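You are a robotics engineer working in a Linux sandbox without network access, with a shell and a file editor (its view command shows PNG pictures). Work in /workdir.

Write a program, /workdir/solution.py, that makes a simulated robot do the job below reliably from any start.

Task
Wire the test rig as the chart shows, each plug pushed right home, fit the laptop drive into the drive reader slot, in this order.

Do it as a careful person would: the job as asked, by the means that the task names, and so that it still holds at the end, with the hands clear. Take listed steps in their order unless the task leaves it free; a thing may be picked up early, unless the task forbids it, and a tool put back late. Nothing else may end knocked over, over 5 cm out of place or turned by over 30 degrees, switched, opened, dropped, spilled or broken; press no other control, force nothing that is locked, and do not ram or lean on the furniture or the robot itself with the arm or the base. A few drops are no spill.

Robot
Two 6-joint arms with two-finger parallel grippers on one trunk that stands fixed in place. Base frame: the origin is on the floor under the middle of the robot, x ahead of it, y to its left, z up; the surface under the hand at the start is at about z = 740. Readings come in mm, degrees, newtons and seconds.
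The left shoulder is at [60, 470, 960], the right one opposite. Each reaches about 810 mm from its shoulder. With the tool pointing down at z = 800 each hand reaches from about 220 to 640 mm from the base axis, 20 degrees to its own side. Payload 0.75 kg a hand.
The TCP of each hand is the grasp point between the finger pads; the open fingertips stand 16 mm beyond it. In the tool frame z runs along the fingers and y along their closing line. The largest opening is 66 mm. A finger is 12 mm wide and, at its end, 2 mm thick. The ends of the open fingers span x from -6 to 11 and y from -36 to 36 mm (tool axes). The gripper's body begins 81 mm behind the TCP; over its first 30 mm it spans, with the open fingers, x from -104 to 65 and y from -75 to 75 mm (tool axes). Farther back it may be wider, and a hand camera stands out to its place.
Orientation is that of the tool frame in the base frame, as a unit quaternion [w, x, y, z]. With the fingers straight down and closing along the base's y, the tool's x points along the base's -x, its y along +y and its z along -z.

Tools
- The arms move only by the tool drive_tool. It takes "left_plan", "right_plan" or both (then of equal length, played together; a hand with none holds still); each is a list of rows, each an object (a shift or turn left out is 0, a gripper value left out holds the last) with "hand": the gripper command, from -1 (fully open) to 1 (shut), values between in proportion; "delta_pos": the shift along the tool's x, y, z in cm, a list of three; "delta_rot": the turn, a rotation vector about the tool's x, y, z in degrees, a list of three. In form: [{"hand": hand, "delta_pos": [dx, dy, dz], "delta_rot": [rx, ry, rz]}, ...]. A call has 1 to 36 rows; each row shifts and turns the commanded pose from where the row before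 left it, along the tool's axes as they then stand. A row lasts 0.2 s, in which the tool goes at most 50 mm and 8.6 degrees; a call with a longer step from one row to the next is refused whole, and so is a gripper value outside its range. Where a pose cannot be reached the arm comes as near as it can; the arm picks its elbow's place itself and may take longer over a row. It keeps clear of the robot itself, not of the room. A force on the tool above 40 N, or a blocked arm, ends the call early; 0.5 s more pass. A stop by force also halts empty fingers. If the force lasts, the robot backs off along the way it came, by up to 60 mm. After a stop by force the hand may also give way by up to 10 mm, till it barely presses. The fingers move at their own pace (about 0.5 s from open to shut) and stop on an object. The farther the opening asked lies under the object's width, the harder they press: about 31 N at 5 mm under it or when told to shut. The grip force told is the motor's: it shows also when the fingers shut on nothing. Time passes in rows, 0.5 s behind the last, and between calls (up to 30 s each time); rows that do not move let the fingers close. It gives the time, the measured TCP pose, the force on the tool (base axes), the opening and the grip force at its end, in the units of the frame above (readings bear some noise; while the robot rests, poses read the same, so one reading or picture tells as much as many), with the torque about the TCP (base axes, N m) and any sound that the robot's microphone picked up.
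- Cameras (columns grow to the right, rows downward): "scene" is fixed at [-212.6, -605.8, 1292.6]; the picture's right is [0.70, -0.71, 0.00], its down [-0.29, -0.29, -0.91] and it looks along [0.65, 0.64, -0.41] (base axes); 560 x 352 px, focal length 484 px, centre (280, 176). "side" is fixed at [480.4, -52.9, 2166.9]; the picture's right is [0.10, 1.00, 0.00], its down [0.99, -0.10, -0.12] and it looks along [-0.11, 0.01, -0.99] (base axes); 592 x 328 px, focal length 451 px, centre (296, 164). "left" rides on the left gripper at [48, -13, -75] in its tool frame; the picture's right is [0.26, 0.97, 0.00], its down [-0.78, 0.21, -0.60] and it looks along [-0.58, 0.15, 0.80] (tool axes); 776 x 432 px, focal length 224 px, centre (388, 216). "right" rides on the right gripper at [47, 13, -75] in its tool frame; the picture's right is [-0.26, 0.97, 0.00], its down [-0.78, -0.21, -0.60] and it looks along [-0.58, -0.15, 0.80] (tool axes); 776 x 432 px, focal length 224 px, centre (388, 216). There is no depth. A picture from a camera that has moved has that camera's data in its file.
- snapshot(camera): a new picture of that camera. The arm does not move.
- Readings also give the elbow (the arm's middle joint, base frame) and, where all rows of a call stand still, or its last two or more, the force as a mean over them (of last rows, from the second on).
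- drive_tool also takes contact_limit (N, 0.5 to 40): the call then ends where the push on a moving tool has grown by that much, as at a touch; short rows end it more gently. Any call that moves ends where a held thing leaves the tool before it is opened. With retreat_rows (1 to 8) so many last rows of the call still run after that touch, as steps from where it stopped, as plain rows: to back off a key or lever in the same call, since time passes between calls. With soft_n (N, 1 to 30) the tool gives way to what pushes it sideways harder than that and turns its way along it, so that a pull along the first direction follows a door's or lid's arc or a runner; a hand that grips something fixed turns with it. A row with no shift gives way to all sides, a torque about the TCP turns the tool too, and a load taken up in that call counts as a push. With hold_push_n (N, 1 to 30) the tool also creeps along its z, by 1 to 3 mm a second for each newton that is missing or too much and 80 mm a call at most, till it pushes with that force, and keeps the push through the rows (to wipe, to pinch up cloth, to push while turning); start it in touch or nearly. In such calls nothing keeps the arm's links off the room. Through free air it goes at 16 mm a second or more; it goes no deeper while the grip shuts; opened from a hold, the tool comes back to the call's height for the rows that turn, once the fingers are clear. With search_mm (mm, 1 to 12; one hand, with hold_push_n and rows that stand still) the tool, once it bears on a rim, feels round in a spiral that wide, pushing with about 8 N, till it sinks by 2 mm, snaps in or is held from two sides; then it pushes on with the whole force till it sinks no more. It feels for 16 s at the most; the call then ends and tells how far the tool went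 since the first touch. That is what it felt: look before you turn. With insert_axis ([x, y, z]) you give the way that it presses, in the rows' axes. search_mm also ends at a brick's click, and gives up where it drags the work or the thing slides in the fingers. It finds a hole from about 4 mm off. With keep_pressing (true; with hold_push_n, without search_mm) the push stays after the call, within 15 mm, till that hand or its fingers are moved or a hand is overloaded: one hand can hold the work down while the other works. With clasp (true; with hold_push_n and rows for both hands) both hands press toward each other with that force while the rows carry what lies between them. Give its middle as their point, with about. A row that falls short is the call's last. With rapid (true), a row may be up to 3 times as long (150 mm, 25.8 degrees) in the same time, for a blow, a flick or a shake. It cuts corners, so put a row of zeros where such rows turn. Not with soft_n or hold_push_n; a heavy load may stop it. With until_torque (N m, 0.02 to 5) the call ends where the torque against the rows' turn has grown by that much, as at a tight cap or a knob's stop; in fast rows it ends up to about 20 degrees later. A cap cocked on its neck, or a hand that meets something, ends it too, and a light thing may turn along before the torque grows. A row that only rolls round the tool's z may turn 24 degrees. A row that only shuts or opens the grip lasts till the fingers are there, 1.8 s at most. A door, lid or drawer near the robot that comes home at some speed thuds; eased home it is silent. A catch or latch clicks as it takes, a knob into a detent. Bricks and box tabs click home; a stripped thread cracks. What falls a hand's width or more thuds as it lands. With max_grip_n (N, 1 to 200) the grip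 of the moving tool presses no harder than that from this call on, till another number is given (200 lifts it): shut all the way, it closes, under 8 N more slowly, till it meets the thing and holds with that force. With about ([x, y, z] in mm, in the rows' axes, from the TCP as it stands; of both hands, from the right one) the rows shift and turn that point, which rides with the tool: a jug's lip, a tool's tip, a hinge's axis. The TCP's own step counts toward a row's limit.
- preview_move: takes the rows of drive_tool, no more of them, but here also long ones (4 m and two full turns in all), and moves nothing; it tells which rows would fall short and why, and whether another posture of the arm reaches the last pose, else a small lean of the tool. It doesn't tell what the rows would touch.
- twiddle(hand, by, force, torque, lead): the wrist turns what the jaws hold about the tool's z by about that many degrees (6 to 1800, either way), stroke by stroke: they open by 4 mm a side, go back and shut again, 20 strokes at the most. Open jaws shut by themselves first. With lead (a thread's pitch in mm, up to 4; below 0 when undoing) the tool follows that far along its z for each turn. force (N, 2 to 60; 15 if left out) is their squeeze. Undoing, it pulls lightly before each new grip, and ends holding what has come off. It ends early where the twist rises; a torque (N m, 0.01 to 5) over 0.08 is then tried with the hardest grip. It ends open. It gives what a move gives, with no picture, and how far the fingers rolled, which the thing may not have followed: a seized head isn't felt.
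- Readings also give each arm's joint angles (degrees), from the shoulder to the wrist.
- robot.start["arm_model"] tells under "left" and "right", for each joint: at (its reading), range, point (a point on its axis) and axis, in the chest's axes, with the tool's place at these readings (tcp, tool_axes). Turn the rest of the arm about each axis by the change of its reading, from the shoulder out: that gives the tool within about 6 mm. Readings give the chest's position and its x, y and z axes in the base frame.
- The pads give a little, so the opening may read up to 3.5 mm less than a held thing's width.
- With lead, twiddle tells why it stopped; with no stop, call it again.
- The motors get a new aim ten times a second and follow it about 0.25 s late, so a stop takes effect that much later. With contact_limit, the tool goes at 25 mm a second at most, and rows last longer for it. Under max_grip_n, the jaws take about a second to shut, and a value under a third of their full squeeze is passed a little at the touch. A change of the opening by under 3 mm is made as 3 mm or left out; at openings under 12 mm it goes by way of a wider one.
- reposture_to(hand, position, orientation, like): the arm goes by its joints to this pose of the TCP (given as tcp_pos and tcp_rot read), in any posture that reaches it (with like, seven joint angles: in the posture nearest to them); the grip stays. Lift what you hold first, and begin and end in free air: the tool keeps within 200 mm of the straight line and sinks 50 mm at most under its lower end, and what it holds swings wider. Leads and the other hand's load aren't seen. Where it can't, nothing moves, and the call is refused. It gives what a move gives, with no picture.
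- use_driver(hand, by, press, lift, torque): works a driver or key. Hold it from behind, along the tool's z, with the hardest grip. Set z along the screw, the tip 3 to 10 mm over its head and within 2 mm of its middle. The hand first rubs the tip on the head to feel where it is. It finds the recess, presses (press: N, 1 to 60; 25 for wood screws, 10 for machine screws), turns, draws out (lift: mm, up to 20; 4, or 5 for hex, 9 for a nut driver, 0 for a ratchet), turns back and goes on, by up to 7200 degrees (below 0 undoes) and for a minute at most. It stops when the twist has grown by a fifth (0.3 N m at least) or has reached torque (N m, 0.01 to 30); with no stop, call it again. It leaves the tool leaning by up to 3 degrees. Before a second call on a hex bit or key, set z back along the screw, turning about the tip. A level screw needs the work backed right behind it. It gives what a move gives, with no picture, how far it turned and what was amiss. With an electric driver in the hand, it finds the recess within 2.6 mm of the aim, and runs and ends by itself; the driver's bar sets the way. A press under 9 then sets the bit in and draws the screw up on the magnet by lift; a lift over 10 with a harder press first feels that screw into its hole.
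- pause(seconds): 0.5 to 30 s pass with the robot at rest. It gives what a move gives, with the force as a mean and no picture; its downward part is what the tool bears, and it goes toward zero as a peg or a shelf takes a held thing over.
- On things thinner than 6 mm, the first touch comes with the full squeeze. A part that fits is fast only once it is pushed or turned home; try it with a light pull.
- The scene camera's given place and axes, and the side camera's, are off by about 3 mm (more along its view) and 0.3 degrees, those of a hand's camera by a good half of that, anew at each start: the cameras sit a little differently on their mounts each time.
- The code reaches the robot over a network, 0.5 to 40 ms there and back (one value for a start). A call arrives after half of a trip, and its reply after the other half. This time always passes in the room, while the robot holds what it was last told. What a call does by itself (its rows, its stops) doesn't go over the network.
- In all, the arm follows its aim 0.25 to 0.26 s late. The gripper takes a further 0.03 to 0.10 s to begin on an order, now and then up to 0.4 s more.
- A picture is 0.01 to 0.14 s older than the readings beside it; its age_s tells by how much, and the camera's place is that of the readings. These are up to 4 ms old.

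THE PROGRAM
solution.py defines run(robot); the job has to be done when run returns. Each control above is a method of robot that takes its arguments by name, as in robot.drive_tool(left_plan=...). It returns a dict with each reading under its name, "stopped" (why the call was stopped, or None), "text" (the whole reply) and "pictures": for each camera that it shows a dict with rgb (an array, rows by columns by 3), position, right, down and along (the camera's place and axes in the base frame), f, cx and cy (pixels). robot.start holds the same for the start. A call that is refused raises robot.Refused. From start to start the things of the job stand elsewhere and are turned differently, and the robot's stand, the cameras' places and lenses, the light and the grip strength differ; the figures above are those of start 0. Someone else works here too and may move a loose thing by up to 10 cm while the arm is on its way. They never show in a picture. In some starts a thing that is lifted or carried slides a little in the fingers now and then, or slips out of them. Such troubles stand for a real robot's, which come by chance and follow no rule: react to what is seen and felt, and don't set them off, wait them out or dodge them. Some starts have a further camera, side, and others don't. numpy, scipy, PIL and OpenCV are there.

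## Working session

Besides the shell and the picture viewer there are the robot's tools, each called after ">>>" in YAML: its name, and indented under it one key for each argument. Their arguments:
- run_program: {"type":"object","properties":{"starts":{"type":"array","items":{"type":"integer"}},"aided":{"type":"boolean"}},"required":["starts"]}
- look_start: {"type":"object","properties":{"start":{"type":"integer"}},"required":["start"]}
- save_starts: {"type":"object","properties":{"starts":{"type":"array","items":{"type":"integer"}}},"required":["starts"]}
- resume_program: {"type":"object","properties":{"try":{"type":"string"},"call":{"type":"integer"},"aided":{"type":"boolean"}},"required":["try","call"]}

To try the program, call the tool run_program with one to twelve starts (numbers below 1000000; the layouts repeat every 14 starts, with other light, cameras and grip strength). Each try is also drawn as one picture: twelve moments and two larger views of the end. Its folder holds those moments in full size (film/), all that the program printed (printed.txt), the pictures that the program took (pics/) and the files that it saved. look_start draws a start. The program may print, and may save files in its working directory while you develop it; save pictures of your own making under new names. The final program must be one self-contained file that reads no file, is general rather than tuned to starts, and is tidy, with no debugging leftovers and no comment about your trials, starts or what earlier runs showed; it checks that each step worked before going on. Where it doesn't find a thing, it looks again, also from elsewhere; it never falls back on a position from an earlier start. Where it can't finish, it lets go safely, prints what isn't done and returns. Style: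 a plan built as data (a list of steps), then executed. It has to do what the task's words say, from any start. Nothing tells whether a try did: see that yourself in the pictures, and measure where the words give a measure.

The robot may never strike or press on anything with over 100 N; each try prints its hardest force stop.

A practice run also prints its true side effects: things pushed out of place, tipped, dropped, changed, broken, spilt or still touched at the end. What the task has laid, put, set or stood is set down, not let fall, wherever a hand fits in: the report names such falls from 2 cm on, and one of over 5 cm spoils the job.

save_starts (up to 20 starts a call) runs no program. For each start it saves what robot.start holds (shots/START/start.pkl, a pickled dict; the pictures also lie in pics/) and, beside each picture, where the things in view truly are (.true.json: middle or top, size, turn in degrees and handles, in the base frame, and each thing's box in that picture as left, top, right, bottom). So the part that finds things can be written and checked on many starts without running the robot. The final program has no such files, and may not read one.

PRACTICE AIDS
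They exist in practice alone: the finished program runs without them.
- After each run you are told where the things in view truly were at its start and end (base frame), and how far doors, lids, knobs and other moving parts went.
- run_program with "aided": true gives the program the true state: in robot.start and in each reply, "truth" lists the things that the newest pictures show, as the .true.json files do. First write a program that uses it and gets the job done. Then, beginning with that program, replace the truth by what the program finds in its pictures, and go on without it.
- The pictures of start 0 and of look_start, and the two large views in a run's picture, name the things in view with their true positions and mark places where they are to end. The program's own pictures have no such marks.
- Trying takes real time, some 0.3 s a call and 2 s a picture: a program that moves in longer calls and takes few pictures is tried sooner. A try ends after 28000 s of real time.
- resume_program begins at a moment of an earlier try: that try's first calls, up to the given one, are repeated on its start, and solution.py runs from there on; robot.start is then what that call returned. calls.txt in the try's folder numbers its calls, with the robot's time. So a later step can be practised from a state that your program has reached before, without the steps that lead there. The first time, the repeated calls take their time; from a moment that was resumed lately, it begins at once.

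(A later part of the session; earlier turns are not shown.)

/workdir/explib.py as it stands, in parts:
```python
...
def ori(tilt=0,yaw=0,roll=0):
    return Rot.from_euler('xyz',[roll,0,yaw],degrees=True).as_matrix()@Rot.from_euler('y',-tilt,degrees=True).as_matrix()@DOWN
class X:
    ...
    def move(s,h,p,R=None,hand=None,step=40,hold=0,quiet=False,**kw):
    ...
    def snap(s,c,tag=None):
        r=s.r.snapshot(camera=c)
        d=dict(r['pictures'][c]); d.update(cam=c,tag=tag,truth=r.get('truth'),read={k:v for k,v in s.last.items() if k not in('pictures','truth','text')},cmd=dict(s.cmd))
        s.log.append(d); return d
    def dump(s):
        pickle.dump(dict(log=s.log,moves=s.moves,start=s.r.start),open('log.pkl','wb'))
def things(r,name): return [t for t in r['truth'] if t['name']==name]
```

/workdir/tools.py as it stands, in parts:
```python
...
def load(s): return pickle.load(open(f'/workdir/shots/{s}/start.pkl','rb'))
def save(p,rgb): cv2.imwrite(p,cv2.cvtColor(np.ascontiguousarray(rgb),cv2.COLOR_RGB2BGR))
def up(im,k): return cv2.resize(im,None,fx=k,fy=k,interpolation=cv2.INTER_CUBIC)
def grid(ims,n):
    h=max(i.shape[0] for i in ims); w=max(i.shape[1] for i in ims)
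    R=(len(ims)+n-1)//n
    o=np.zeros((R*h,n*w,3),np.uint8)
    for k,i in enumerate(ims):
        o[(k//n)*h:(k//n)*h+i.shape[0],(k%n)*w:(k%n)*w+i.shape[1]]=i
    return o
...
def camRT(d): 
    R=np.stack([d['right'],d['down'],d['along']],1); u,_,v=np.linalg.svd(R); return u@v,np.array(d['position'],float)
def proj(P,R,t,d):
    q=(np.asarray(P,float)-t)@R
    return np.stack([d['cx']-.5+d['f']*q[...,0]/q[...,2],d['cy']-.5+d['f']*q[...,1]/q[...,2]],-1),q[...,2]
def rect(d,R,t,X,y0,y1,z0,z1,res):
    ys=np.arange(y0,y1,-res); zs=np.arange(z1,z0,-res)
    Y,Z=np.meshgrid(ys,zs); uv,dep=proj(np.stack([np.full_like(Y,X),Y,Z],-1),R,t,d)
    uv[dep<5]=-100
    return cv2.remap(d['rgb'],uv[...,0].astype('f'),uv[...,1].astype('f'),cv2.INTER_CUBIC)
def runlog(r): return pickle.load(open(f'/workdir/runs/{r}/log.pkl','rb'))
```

View /workdir/tmp/a.png

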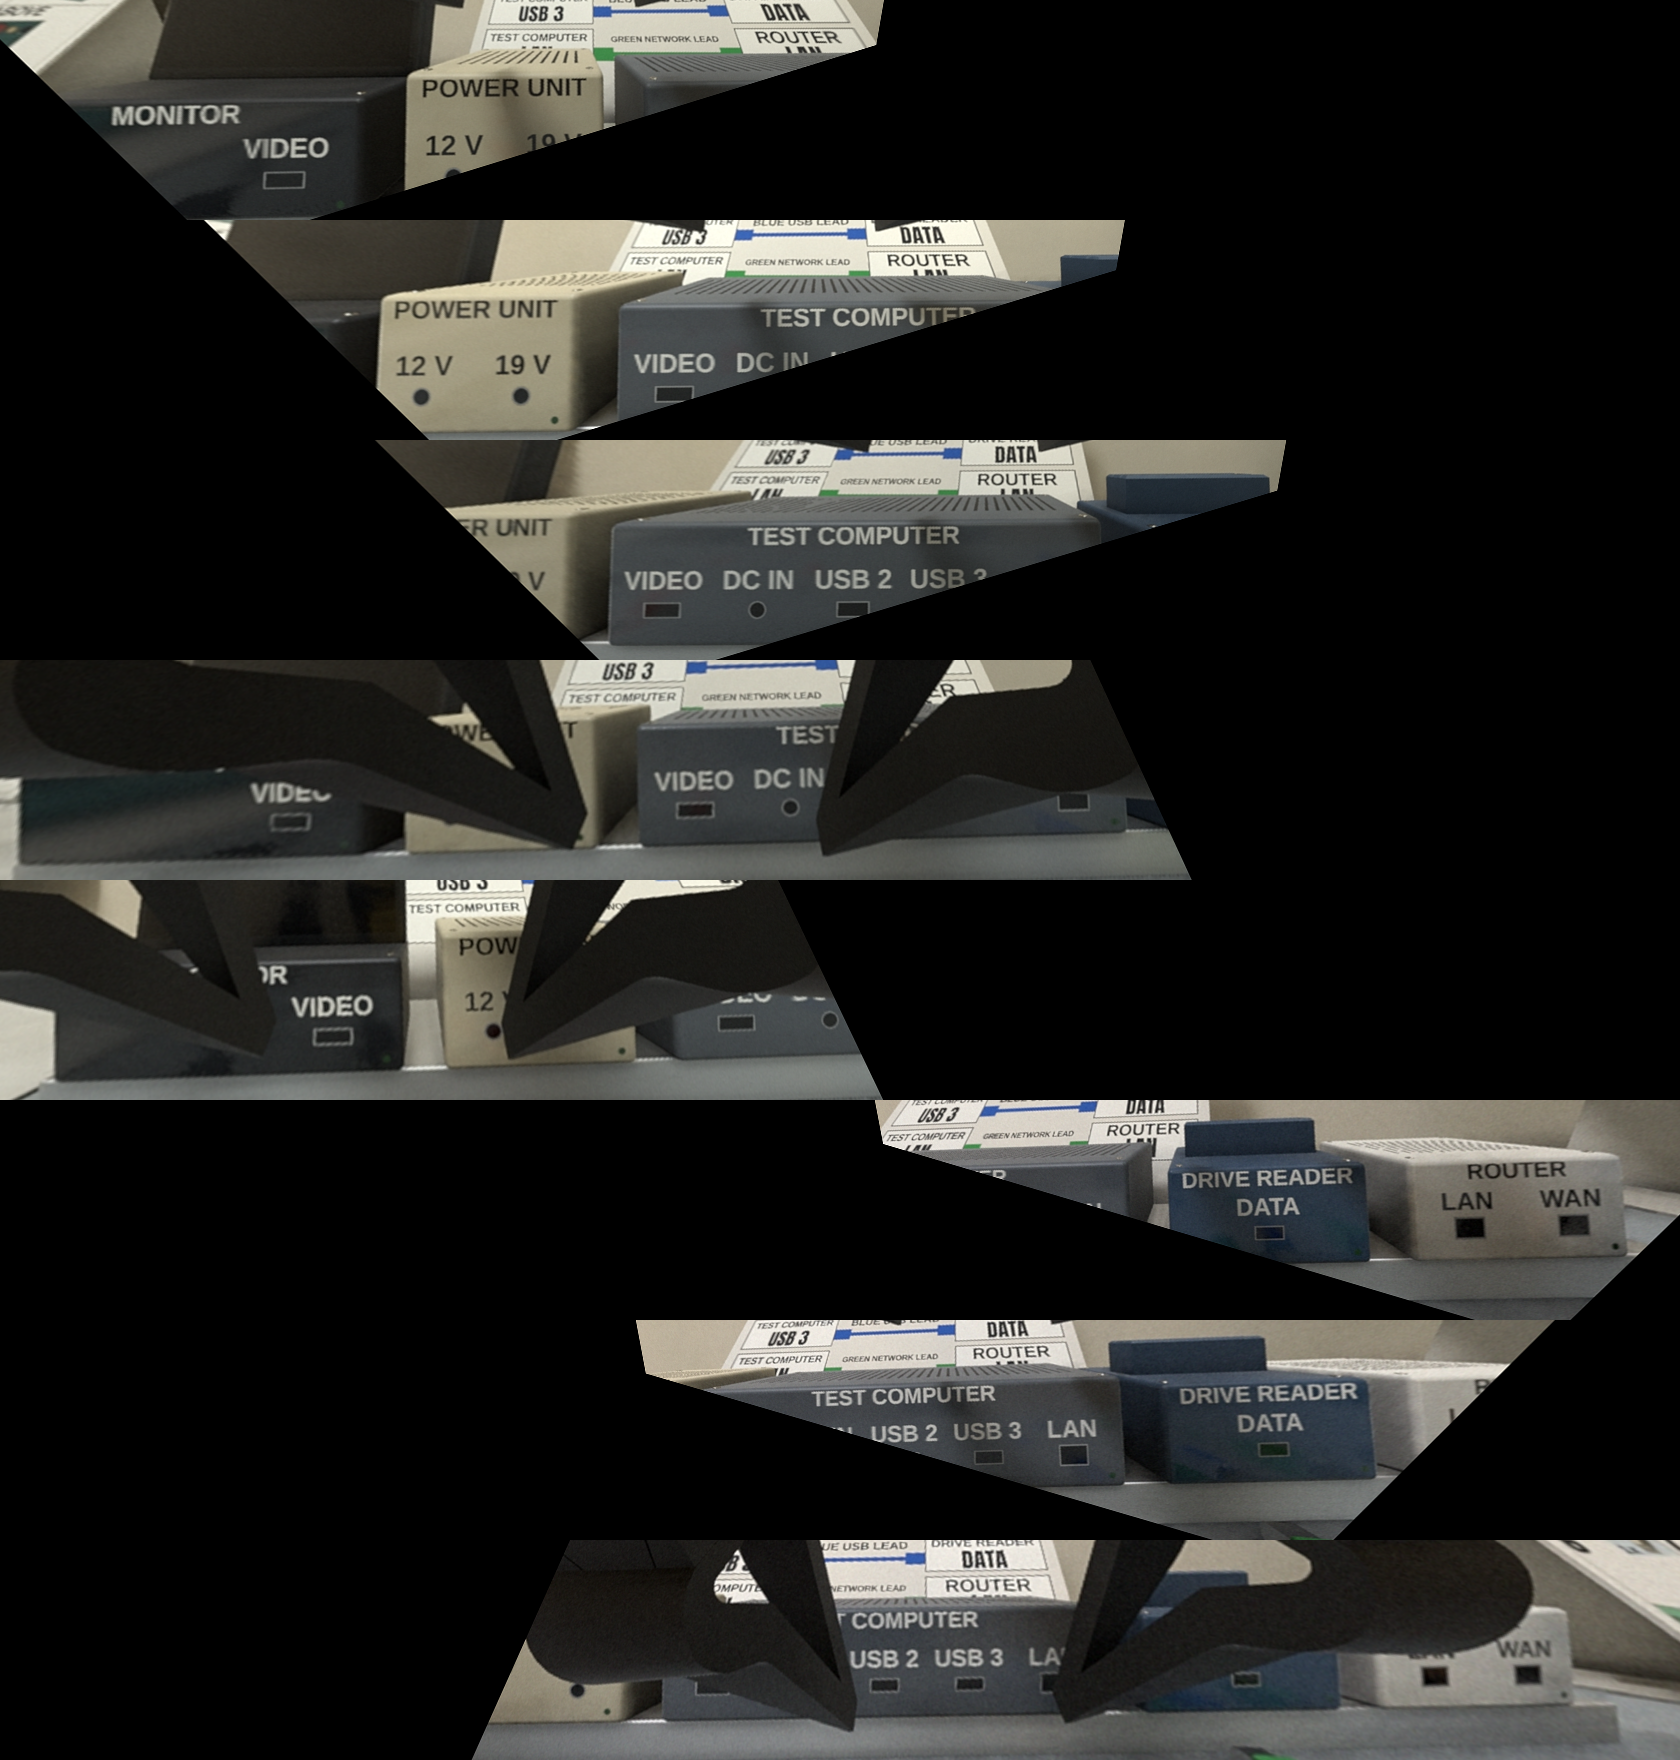

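```bash
cd /workdir; cat explib.py - > solution.py <<'E'
def run(robot):
    x=X(robot)
    y0=things(robot.start,'drive reader slot')[0]['top'][1]+195
    q=dict(quiet=True,hold=1)
    x.move('right',[380,-330+y0,1000],ori(30),**q)
    for y in (280,160,40):
        x.move('left',[430,max(y+y0,40),930],ori(0),**q); x.snap('left','top')
    x.move('left',[400,300+y0,900],ori(55),**q)
    for k,y in enumerate(range(320,-21,-55)):
        x.move('left',[440+20*(k%2),max(y+y0,-30),828],ori(55),**q); x.snap('left','front')
    x.move('left',[400,max(y0,-30),900],ori(40),**q)
    x.move('left',[350,330,1000],ori(30),**q)
    for y in (-340,-220,-100):
        x.move('right',[430,y+y0,930],ori(0),**q); x.snap('right','top')
    x.move('right',[400,min(y0+40,30),900],ori(55),**q)
    for k,y in enumerate(range(20,-261,-55)):
        x.move('right',[440+20*(k%2),min(y+y0,30),828],ori(55),**q); x.snap('right','front')
    x.move('right',[420,-240+y0,930],ori(30),**q)
    x.dump()
E
```

```text
(no output)
```

>>> run_program:
  starts: [1,3,4,6,7,8]
  aided: true

```text
start 1: the program ran to its end; ended at 35 s after 44 calls; force stops 0; side effects: none; picture: runs/004_start1/film.png
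truly, at the start (base frame, mm): black video lead middle [376.0, 249.0, 743.0]; black plug middle [464.0, 254.0, 745.0], turned -118.0 degrees; black plug middle [420.0, 173.0, 745.0], turned -118.0 degrees; red power lead middle [325.0, 9.0, 743.0]; red plug middle [387.0, 71.0, 746.0], turned -76.0 degrees; red plug middle [409.0, -18.0, 746.0], turned -76.0 degrees; blue usb lead middle [378.0, -242.0, 743.0]; blue plug middle [427.0, -170.0, 745.0], turned -66.0 degrees; blue plug middle [465.0, -254.0, 745.0], turned -66.0 degrees; green network lead middle [317.0, -312.0, 743.0]; green plug middle [396.0, -269.0, 747.0], turned -92.0 degrees; green plug middle [393.0, -361.0, 746.0], turned -92.0 degrees; laptop drive middle [401.0, -512.0, 795.0], turned -142.0 degrees; drive reader slot top [542.0, -295.0, 811.0], turned -90.0 degrees; drive holder middle [401.0, -512.0, 753.0], turned -142.0 degrees; battery shell middle [346.0, -645.0, 747.0], turned -2.0 degrees
truly, at the end (base frame, mm): black video lead middle [376.0, 249.0, 743.0]; black plug middle [464.0, 254.0, 745.0], turned -118.0 degrees; black plug middle [420.0, 173.0, 745.0], turned -118.0 degrees; red power lead middle [325.0, 9.0, 743.0]; red plug middle [387.0, 71.0, 746.0], turned -76.0 degrees; red plug middle [409.0, -18.0, 746.0], turned -76.0 degrees; blue usb lead middle [378.0, -242.0, 743.0]; blue plug middle [427.0, -170.0, 745.0], turned -66.0 degrees; blue plug middle [465.0, -254.0, 745.0], turned -66.0 degrees; green network lead middle [317.0, -312.0, 743.0]; green plug middle [396.0, -269.0, 747.0], turned -92.0 degrees; green plug middle [393.0, -361.0, 746.0], turned -92.0 degrees; laptop drive middle [401.0, -512.0, 795.0], turned -142.0 degrees; drive reader slot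 top [542.0, -295.0, 811.0], turned -90.0 degrees; drive holder middle [401.0, -512.0, 753.0], turned -142.0 degrees; caddy middle [417.0, 525.0, 755.0], turned -90.0 degrees

start 3: the program ran to its end; ended at 36 s after 44 calls; force stops 0; side effects: none; picture: runs/004_start3/film.png
truly, at the start (base frame, mm): black video lead middle [378.0, 200.0, 743.0]; black plug middle [430.0, 243.0, 745.0], turned -64.0 degrees; black plug middle [471.0, 160.0, 745.0], turned -64.0 degrees; red power lead middle [295.0, 96.0, 741.0]; red plug middle [357.0, 158.0, 746.0], turned -76.0 degrees; red plug middle [379.0, 70.0, 746.0], turned -76.0 degrees; blue usb lead middle [331.0, -32.0, 743.0]; blue plug middle [409.0, 7.0, 745.0], turned -95.0 degrees; blue plug middle [402.0, -85.0, 745.0], turned -95.0 degrees; green network lead middle [319.0, -212.0, 743.0]; green plug middle [405.0, -189.0, 746.0], turned -106.0 degrees; green plug middle [380.0, -278.0, 746.0], turned -106.0 degrees; laptop drive middle [455.0, -375.0, 795.0], turned -140.0 degrees; drive reader slot top [541.0, -195.0, 811.0], turned -90.0 degrees; drive holder middle [455.0, -375.0, 753.0], turned -140.0 degrees; wiring chart middle [718.0, -9.0, 873.0], turned -86.0 degrees
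truly, at the end (base frame, mm): black video lead middle [378.0, 200.0, 743.0]; black plug middle [430.0, 243.0, 745.0], turned -64.0 degrees; black plug middle [471.0, 160.0, 745.0], turned -64.0 degrees; red power lead middle [295.0, 96.0, 741.0]; red plug middle [357.0, 158.0, 746.0], turned -76.0 degrees; red plug middle [379.0, 70.0, 746.0], turned -76.0 degrees; blue usb lead middle [331.0, -32.0, 743.0]; blue plug middle [409.0, 7.0, 745.0], turned -95.0 degrees; blue plug middle [402.0, -85.0, 745.0], turned -95.0 degrees; green network lead middle [319.0, -212.0, 743.0]; green plug middle [405.0, -189.0, 746.0], turned -106.0 degrees; green plug middle [380.0, -278.0, 746.0], turned -106.0 degrees; laptop drive middle [455.0, -375.0, 795.0], turned -140.0 degrees; drive reader slot top [541.0, -195.0, 811.0], turned -90.0 degrees; drive holder middle [455.0, -375.0, 753.0], turned -140.0 degrees; battery shell middle [346.0, -545.0, 747.0], turned -2.0 degrees

start 4: the program ran to its end; ended at 35 s after 44 calls; force stops 0; side effects: none; picture: runs/004_start4/film.png
truly, at the start (base frame, mm): black video lead middle [329.0, 288.0, 743.0]; black plug middle [411.0, 319.0, 745.0], turned -101.0 degrees; black plug middle [393.0, 229.0, 745.0], turned -101.0 degrees; red power lead middle [351.0, 98.0, 743.0]; red plug middle [428.0, 142.0, 746.0], turned -92.0 degrees; red plug middle [425.0, 50.0, 746.0], turned -92.0 degrees; blue usb lead middle [366.0, -73.0, 743.0]; blue plug middle [439.0, -22.0, 745.0], turned -87.0 degrees; blue plug middle [444.0, -114.0, 745.0], turned -87.0 degrees; green network lead middle [345.0, -213.0, 743.0]; green plug middle [435.0, -212.0, 746.0], turned -120.0 degrees; green plug middle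 [388.0, -291.0, 746.0], turned -120.0 degrees; laptop drive middle [435.0, -405.0, 795.0], turned -126.0 degrees; drive reader slot top [541.0, -195.0, 811.0], turned -90.0 degrees; wiring chart middle [722.0, -72.0, 873.0], turned -86.0 degrees; drive holder middle [435.0, -405.0, 753.0], turned -126.0 degrees
truly, at the end (base frame, mm): black video lead middle [329.0, 288.0, 743.0]; black plug middle [411.0, 319.0, 745.0], turned -101.0 degrees; black plug middle [393.0, 229.0, 745.0], turned -101.0 degrees; red power lead middle [351.0, 98.0, 743.0]; red plug middle [428.0, 142.0, 746.0], turned -92.0 degrees; red plug middle [425.0, 50.0, 746.0], turned -92.0 degrees; blue usb lead middle [366.0, -73.0, 743.0]; blue plug middle [439.0, -22.0, 745.0], turned -87.0 degrees; blue plug middle [444.0, -114.0, 745.0], turned -87.0 degrees; green network lead middle [345.0, -213.0, 743.0]; green plug middle [435.0, -212.0, 746.0], turned -120.0 degrees; green plug middle [388.0, -291.0, 746.0], turned -120.0 degrees; laptop drive middle [435.0, -405.0, 795.0], turned -126.0 degrees; drive reader slot top [541.0, -195.0, 811.0], turned -90.0 degrees; drive holder middle [435.0, -405.0, 753.0], turned -126.0 degrees; wiring chart middle [722.0, -72.0, 873.0], turned -86.0 degrees

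start 6: the program ran to its end; ended at 36 s after 44 calls; force stops 0; side effects: none; picture: runs/004_start6/film.png
truly, at the start (base frame, mm): black video lead middle [354.0, 210.0, 743.0]; black plug middle [409.0, 279.0, 745.0], turned -70.0 degrees; black plug middle [441.0, 193.0, 745.0], turned -70.0 degrees; red power lead middle [401.0, 30.0, 743.0]; red plug middle [478.0, 73.0, 746.0], turned -92.0 degrees; red plug middle [474.0, -19.0, 746.0], turned -92.0 degrees; blue usb lead middle [353.0, 2.0, 744.0]; blue plug middle [439.0, 20.0, 745.0], turned -109.0 degrees; blue plug middle [408.0, -66.0, 745.0], turned -110.0 degrees; green network lead middle [339.0, -220.0, 743.0]; green plug middle [398.0, -152.0, 746.0], turned -72.0 degrees; green plug middle [427.0, -239.0, 746.0], turned -72.0 degrees; laptop drive middle [428.0, -371.0, 795.0], turned -111.0 degrees; drive reader slot top [541.0, -195.0, 811.0], turned -90.0 degrees; drive holder middle [428.0, -371.0, 753.0], turned -111.0 degrees; wiring chart middle [704.0, 14.0, 873.0], turned -92.0 degrees
truly, at the end (base frame, mm): black video lead middle [354.0, 210.0, 743.0]; black plug middle [409.0, 279.0, 745.0], turned -70.0 degrees; black plug middle [441.0, 193.0, 745.0], turned -70.0 degrees; red power lead middle [401.0, 30.0, 743.0]; red plug middle [478.0, 73.0, 746.0], turned -92.0 degrees; red plug middle [474.0, -19.0, 746.0], turned -92.0 degrees; blue usb lead middle [353.0, 2.0, 744.0]; blue plug middle [439.0, 20.0, 745.0], turned -109.0 degrees; blue plug middle [408.0, -66.0, 745.0], turned -110.0 degrees; green network lead middle [339.0, -220.0, 743.0]; green plug middle [398.0, -152.0, 746.0], turned -72.0 degrees; green plug middle [427.0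, -239.0, 746.0], turned -72.0 degrees; laptop drive middle [428.0, -371.0, 795.0], turned -111.0 degrees; drive reader slot top [541.0, -195.0, 811.0], turned -90.0 degrees; drive holder middle [428.0, -371.0, 753.0], turned -111.0 degrees; battery shell middle [346.0, -545.0, 747.0], turned -2.0 degrees

start 7: the program ran to its end; ended at 35 s after 44 calls; force stops 0; side effects: none; picture: runs/004_start7/film.png
truly, at the start (base frame, mm): black video lead middle [354.0, 204.0, 743.0]; black plug middle [393.0, 282.0, 745.0], turned -58.0 degrees; black plug middle [442.0, 204.0, 745.0], turned -58.0 degrees; red power lead middle [302.0, 107.0, 742.0]; red plug middle [386.0, 130.0, 746.0], turned -106.0 degrees; red plug middle [361.0, 42.0, 746.0], turned -106.0 degrees; blue usb lead middle [376.0, -71.0, 743.0]; blue plug middle [440.0, -11.0, 745.0], turned -79.0 degrees; blue plug middle [458.0, -102.0, 745.0], turned -79.0 degrees; green network lead middle [388.0, -260.0, 743.0]; green plug middle [475.0, -243.0, 746.0], turned -110.0 degrees; green plug middle [444.0, -330.0, 746.0], turned -110.0 degrees; laptop drive middle [430.0, -404.0, 795.0], turned -162.0 degrees; drive reader slot top [542.0, -195.0, 811.0], turned -90.0 degrees; drive holder middle [430.0, -404.0, 753.0], turned -162.0 degrees; wiring chart middle [693.0, -92.0, 873.0], turned -91.0 degrees
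truly, at the end (base frame, mm): black video lead middle [354.0, 204.0, 743.0]; black plug middle [393.0, 282.0, 745.0], turned -58.0 degrees; black plug middle [442.0, 204.0, 745.0], turned -58.0 degrees; red power lead middle [302.0, 107.0, 742.0]; red plug middle [386.0, 130.0, 746.0], turned -106.0 degrees; red plug middle [361.0, 42.0, 746.0], turned -106.0 degrees; blue usb lead middle [376.0, -71.0, 743.0]; blue plug middle [440.0, -11.0, 745.0], turned -79.0 degrees; blue plug middle [458.0, -102.0, 745.0], turned -79.0 degrees; green network lead middle [388.0, -260.0, 743.0]; green plug middle [475.0, -243.0, 746.0], turned -110.0 degrees; green plug middle [444.0, -330.0, 746.0], turned -110.0 degrees; laptop drive middle [430.0, -404.0, 795.0], turned -162.0 degrees; drive reader slot top [542.0, -195.0, 811.0], turned -90.0 degrees; drive holder middle [430.0, -404.0, 753.0], turned -162.0 degrees; wiring chart middle [693.0, -92.0, 873.0], turned -91.0 degrees

start 8: the program ran to its end; ended at 36 s after 44 calls; force stops 0; side effects: none; picture: runs/004_start8/film.png
truly, at the start (base frame, mm): black video lead middle [352.0, 322.0, 743.0]; black plug middle [436.0, 348.0, 745.0], turned -104.0 degrees; black plug middle [413.0, 259.0, 745.0], turned -104.0 degrees; red power lead middle [351.0, 55.0, 743.0]; red plug middle [419.0, 112.0, 746.0], turned -81.0 degrees; red plug middle [433.0, 21.0, 746.0], turned -81.0 degrees; blue usb lead middle [334.0, -108.0, 744.0]; blue plug middle [419.0, -47.0, 745.0], turned -76.0 degrees; blue plug middle [399.0, -163.0, 749.0], turned -94.0 degrees; green network lead middle [360.0, -187.0, 743.0]; green plug middle [457.0, -187.0, 746.0], turned -117.0 degrees; green plug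 middle [391.0, -272.0, 746.0], turned -127.0 degrees; laptop drive middle [400.0, -390.0, 795.0], turned -144.0 degrees; drive reader slot top [541.0, -195.0, 811.0], turned -90.0 degrees; drive holder middle [400.0, -390.0, 753.0], turned -144.0 degrees; wiring chart middle [718.0, -38.0, 873.0], turned -91.0 degrees
truly, at the end (base frame, mm): black video lead middle [352.0, 322.0, 743.0]; black plug middle [436.0, 348.0, 745.0], turned -104.0 degrees; black plug middle [413.0, 259.0, 745.0], turned -104.0 degrees; red power lead middle [351.0, 55.0, 743.0]; red plug middle [419.0, 112.0, 746.0], turned -81.0 degrees; red plug middle [433.0, 21.0, 746.0], turned -81.0 degrees; blue usb lead middle [334.0, -108.0, 744.0]; blue plug middle [419.0, -47.0, 745.0], turned -76.0 degrees; blue plug middle [399.0, -163.0, 749.0], turned -94.0 degrees; green network lead middle [360.0, -187.0, 743.0]; green plug middle [457.0, -187.0, 746.0], turned -117.0 degrees; green plug middle [391.0, -272.0, 746.0], turned -127.0 degrees; laptop drive middle [400.0, -390.0, 795.0], turned -144.0 degrees; drive reader slot top [541.0, -195.0, 811.0], turned -90.0 degrees; drive holder middle [400.0, -390.0, 753.0], turned -144.0 degrees; battery shell middle [346.0, -545.0, 747.0], turned -2.0 degrees
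```

```bash
cd /workdir; python3 -c "
from tools import *
rows=[]
for s in (1,3,4,6,7,8):
    L=runlog(f'004_start{s}')['log']; F=[d for d in L if d['tag']=='front']
    y0=-100 if s==1 else 0
    segs=[(1,420,205),(3,205,100),(5,100,-20),(9,-20,-140),(11,-140,-240),(12,-240,-380)]
    rows.append(np.hstack([rect(F[i],*camRT(F[i]),505,a+y0,b+y0,735,825,0.5) for i,a,b in segs]))
save('tmp/a.png',grid(rows,1))
"
```

```text
(no output)
```

View /workdir/tmp/a.png

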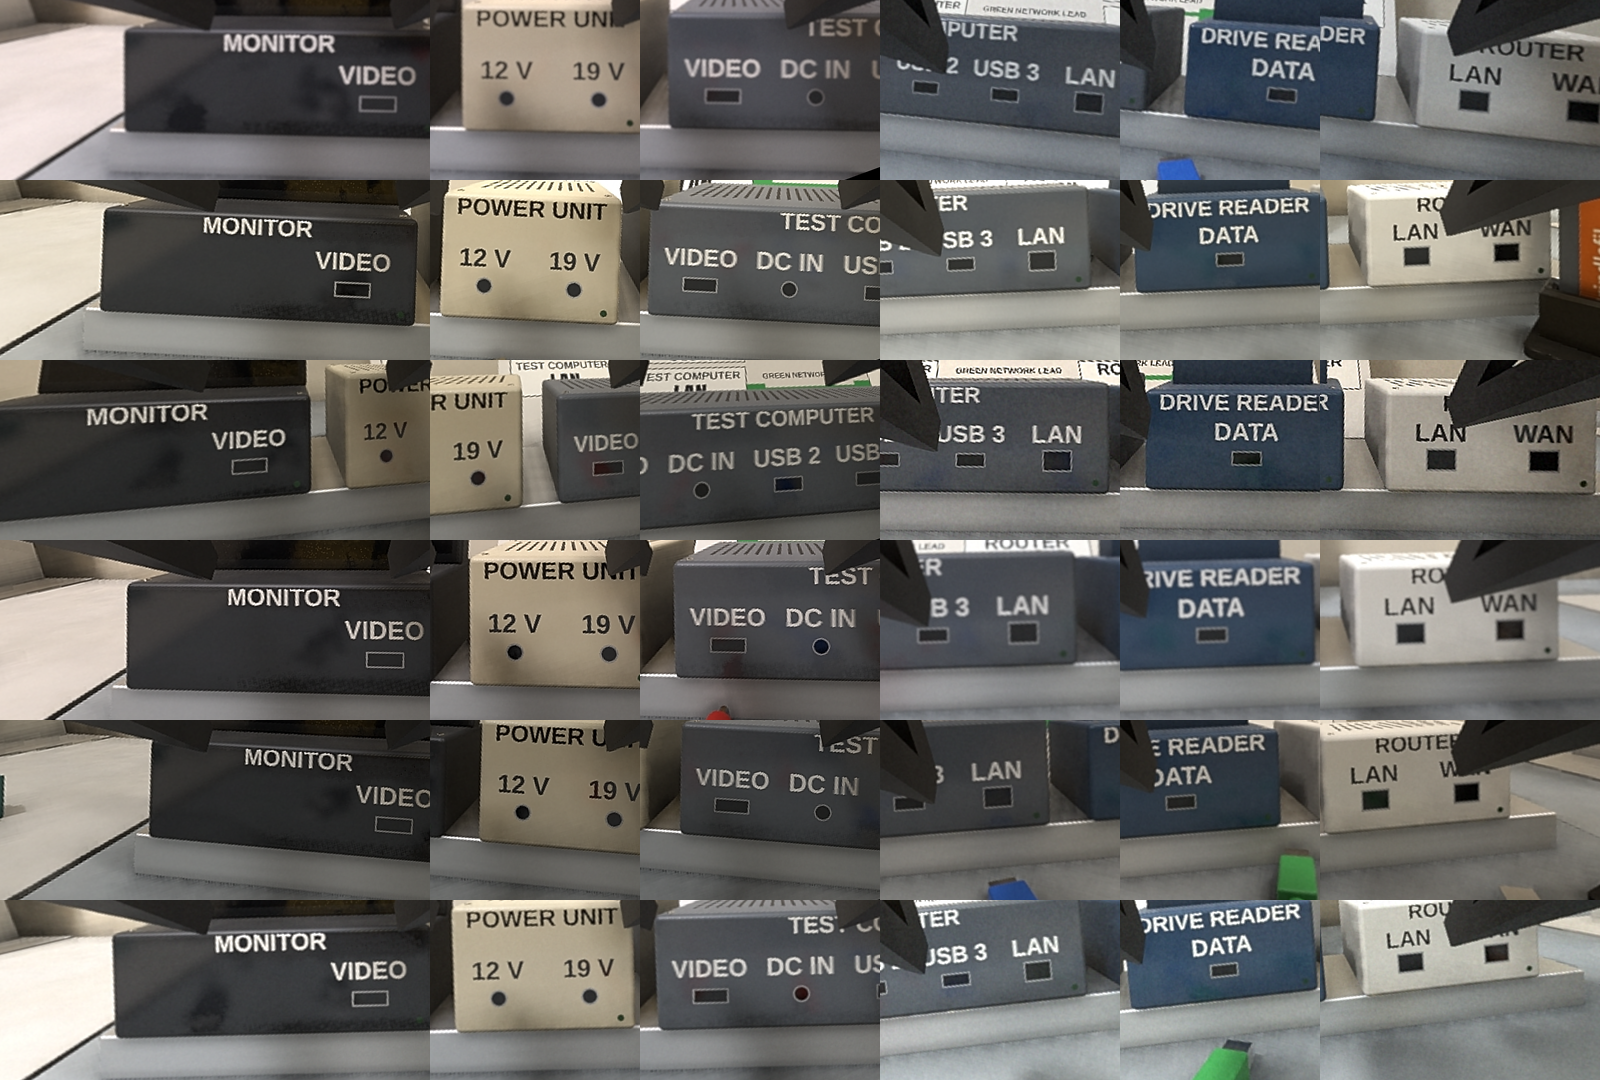

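```bash
cd /workdir; cat > bm1.py <<'E'
# first rough template from start 8
from tools import *
L=runlog('004_start8')['log']; F=[d for d in L if d['tag']=='front']
ims=[rect(F[i],*camRT(F[i]),505,a,a-200,740,815,0.5) for i,a in [(1,380),(3,260),(4,160),(5,120),(8,60),(9,0),(11,-120),(12,-190)]]
o=[]
for im in ims:
    im=up(im,2)
    for x in range(0,800,100): cv2.line(im,(x,0),(x,8),(255,0,0)); 
    for y in range(0,300,50): cv2.line(im,(0,y),(8,y),(255,0,0)); 
    o.append(im)
save('tmp/a.png',grid(o,2))
E
python3 bm1.py
```

```text
(no output)
```

View /workdir/tmp/a.png

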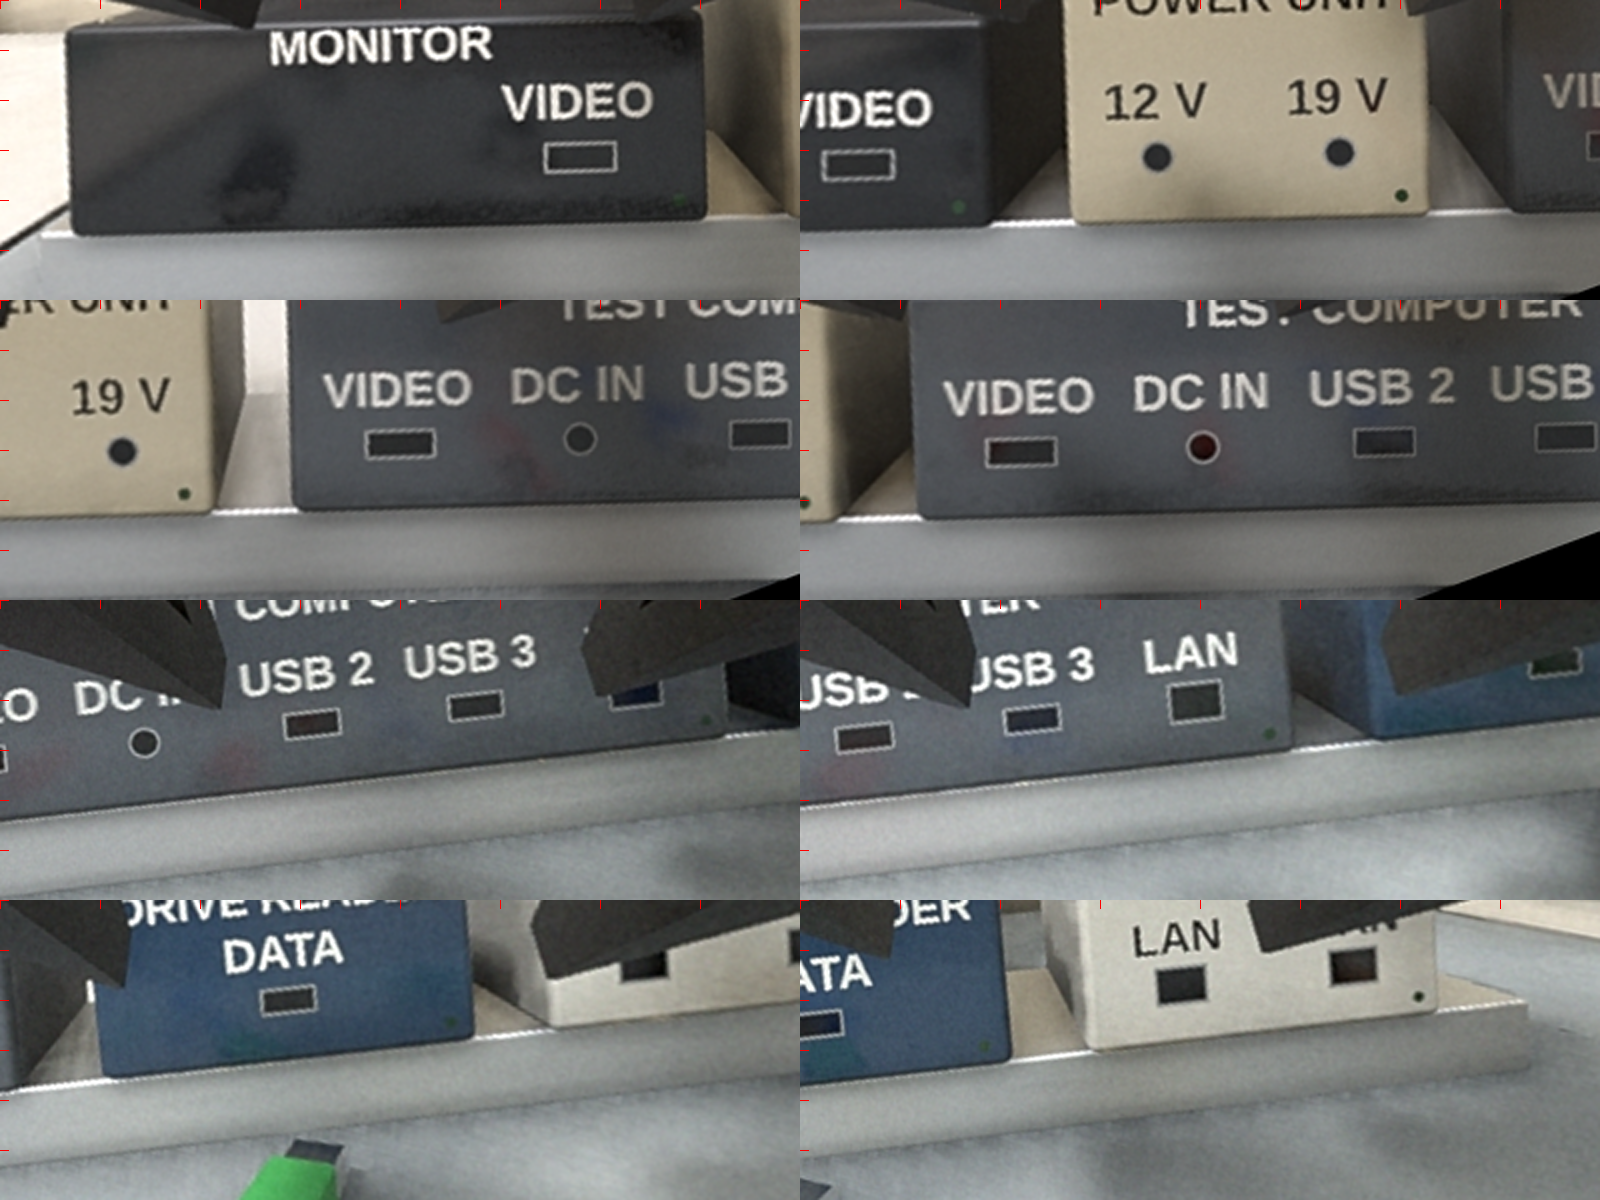

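```bash
cd /workdir; cat > bm2.py <<'E'
from tools import *
from scipy.optimize import least_squares
from scipy.sparse import lil_matrix
import itertools
views=[]
for r in ['004_start3','004_start4','004_start6','004_start7','004_start8','004_start1']:
    for d in runlog(r)['log']:
        if d['tag']=='front': d['y0']=-100 if r.endswith('t1') else 0; d['run']=r; views.append(d)
for r in ['003_start0','003_start2','003_start5']:
    L=runlog(r)['log']
    for i in list(range(1,10))+list(range(24,33)): d=L[i]; d['y0']=0; d['run']=r; views.append(d)
sift=cv2.SIFT_create(contrastThreshold=0.03)
res=0.35
for d in views:
    R,t=camRT(d); t=t-[0,d['y0'],0]; d['R0'],d['t0']=R,t
    ya=t[1]+170
    im=rect(d,R,t,505,ya,ya-340,755,822,res); g=cv2.cvtColor(im,cv2.COLOR_RGB2GRAY)
    m=cv2.erode((im.max(2)>0).astype('u1'),np.ones((15,15)))
    k,de=sift.detectAndCompute(g,m)
    keep=[i for i,p in enumerate(k) if 3<p.size<22]
    P=np.array([[505,ya-res*k[i].pt[0],822-res*k[i].pt[1]] for i in keep]); d['P']=P; d['de']=de[keep]; d['uv']=proj(P,R,t,d)[0]; d['ang']=np.array([k[i].angle for i in keep])
par={}
def find(a):
    while par.setdefault(a,a)!=a: par[a]=par[par[a]]; a=par[a]
    return a
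pairs=[]
for i,j in itertools.combinations(range(len(views)),2):
    a,b=views[i],views[j]
    if abs(a['t0'][1]-b['t0'][1])>130: continue
    D=np.linalg.norm(a['de'][:,None]-b['de'][None],axis=2)
    D[np.linalg.norm(a['P'][:,None]-b['P'][None],axis=2)>40]=1e4
    D[np.abs((a['ang'][:,None]-b['ang'][None]+180)%360-180)>25]=1e4
    o=np.argsort(D,1); n=np.arange(len(D)); ok=(D[n,o[:,0]]<0.75*D[n,o[:,1]])&(D[n,o[:,0]]<230)
    if ok.sum()<15: continue
    H,inl=cv2.findHomography(a['P'][ok,1:],b['P'][o[ok,0],1:],cv2.RANSAC,0.4)
    if H is None or inl.sum()<20: continue
    ia=n[ok][inl[:,0]>0]; ib=o[ia,0]
    pairs.append((i,j,a['uv'][ia],b['uv'][ib]))
print(len(views),len(pairs),sum(len(p[2]) for p in pairs))
pickle.dump((views,pairs),open('tmp/pairs.pkl','wb'))
E
cat > bm3.py <<'E'
from tools import *
from scipy.optimize import least_squares
from scipy.sparse import coo_matrix
views,pairs=pickle.load(open('tmp/pairs.pkl','rb'))
rng=np.random.default_rng(0)
I=[];J=[];A=[];B=[]
for i,j,a,b in pairs:
    k=rng.permutation(len(a))[:25]; I+=[i]*len(k); J+=[j]*len(k); A.append(a[k]); B.append(b[k])
I=np.array(I);J=np.array(J);A=np.vstack(A);B=np.vstack(B)
ray=lambda u:np.c_[(u[:,0]-387.5)/223.5,(u[:,1]-215.5)/223.5,np.ones(len(u))]
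A=ray(A);B=ray(B)
R0=np.array([d['R0'] for d in views]);t0=np.array([d['t0'] for d in views]);N=len(views)
def poses(x):
    x=x.reshape(N,6); return Rot.from_rotvec(x[:,:3]/100).as_matrix()@R0,t0+x[:,3:]
def tr(R,t,I,J,A,B):
    v=np.einsum('nij,nj->ni',R[I],A); P=t[I]+v*((505-t[I,0])/v[:,0])[:,None]
    q=np.einsum('nji,nj->ni',R[J],P-t[J]); return (q[:,:2]/q[:,2:]-B[:,:2])*223.5
def f(x):
    R,t=poses(x); return np.c_[tr(R,t,I,J,A,B),tr(R,t,J,I,B,A)]
x=np.zeros(N*6)
for it,c in enumerate([20,10,5,2,1,1,.5,.5,.4,.4,.3,.3,.3,.3,.3]):
    R,t=poses(x); e=f(x); w=1/(1+(e**2).sum(1)/c**2/4)
    Jm=np.zeros((len(I),4,12))
    def g(Ri,ti,Rj,tj):
        n=np.arange(len(I)); RR=np.r_[Ri,Rj]; tt=np.r_[ti,tj]
        return np.c_[tr(RR,tt,n,n+len(I),A,B),tr(RR,tt,n+len(I),n,B,A)]
    for k in range(6):
        dx=np.zeros((N,6)); dx[:,k]=1e-4; R2,t2=poses(x+dx.ravel())
        Jm[:,:,k]=(g(R2[I],t2[I],R[J],t[J])-e)/1e-4; Jm[:,:,6+k]=(g(R[I],t[I],R2[J],t2[J])-e)/1e-4
    cols=np.c_[I[:,None]*6+np.arange(6),J[:,None]*6+np.arange(6)]
    S=coo_matrix(((Jm*np.sqrt(w)[:,None,None]).ravel(),(np.repeat(np.arange(len(I)*4),12),np.repeat(cols[:,None],4,1).ravel())),shape=(len(I)*4,N*6)).tocsr()
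    lam=1/64*(1 if it>3 else 10)
    x-=np.linalg.solve((S.T@S).toarray()+lam*np.eye(N*6),S.T@(e*np.sqrt(w)[:,None]).ravel()+lam*x)
    print(c,np.median(np.abs(e)).round(3),(w>.3).mean().round(2))
R,t=poses(x)
for k,d in enumerate(views): d['R'],d['t']=R[k],t[k]; d['n']=int(((w>.5)&((I==k)|(J==k))).sum())
print(x.reshape(N,6).mean(0),x.reshape(N,6).std(0),[d['n'] for d in views])
pickle.dump(views,open('tmp/views.pkl','wb'))
S=[]
for d in views:
    if d['n']<50: continue
    im=rect(d,d['R'],d['t'],505,420,-400,730,830,0.25).astype('f'); 
    Y=np.arange(420,-400,-.25); im[:,np.abs(Y-d['t'][1])>110]=0
    im[im.max(2)==0]=np.nan; S.append(im.astype('f2'))
M=np.concatenate([np.nanmedian(np.array([s[:,a:a+200] for s in S],'f'),0) for a in range(0,S[0].shape[1],200)],1)
M=np.nan_to_num(M).astype('u1'); save('tmp/a.png',np.vstack([M[:,:1640],M[:,1640:]]))
E
python3 bm2.py && python3 bm3.py 2>&1 | grep -v Warn
```

```text
132 3100 222811
  M=np.concatenate([np.nanmedian(np.array([s[:,a:a+200] for s in S],'f'),0) for a in range(0,S[0].shape[1],200)],1)
20 19.224 0.62
10 1.172 0.98
5 0.281 0.98
2 0.132 0.98
1 0.128 0.99
1 0.124 0.99
0.5 0.123 0.99
0.5 0.123 0.99
0.4 0.123 0.98
0.4 0.122 0.98
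0.3 0.122 0.94
0.3 0.122 0.94
0.3 0.122 0.94
0.3 0.122 0.94
0.3 0.122 0.94
[ 1.25696289e-01 -1.98092620e-01  1.43191575e-01  2.17361026e+00
 -4.09521302e-07 -3.38142397e-07] [3.53389034 3.04641851 5.48591011 7.82309415 9.45717315 3.31666545] [384, 635, 851, 1109, 1293, 1407, 1446, 1484, 1435, 1313, 1173, 868, 582, 46, 169, 174, 298, 349, 496, 439, 1450, 1411, 1247, 857, 818, 321, 266, 471, 541, 797, 1158, 1346, 1366, 1347, 1217, 1148, 1027, 748, 548, 127, 362, 329, 635, 907, 1213, 1302, 1382, 1220, 921, 920, 474, 320, 379, 614, 738, 1159, 1319, 1427, 1435, 1407, 1431, 1328, 1152, 869, 592, 320, 548, 628, 1064, 1107, 1181, 1033, 1231, 1240, 1113, 951, 630, 454, 224, 417, 573, 676, 734, 1005, 1271, 1347, 1250, 511, 602, 661, 1093, 1305, 1259, 1312, 1302, 1189, 488, 626, 594, 947, 1041, 1237, 1168, 1254, 1149, 574, 638, 784, 1050, 1267, 1208, 1330, 1245, 1211, 541, 596, 659, 979, 1237, 1320, 1298, 1412, 1304, 468, 655, 638, 1075, 1247, 1283, 1332, 1240, 1251]
```

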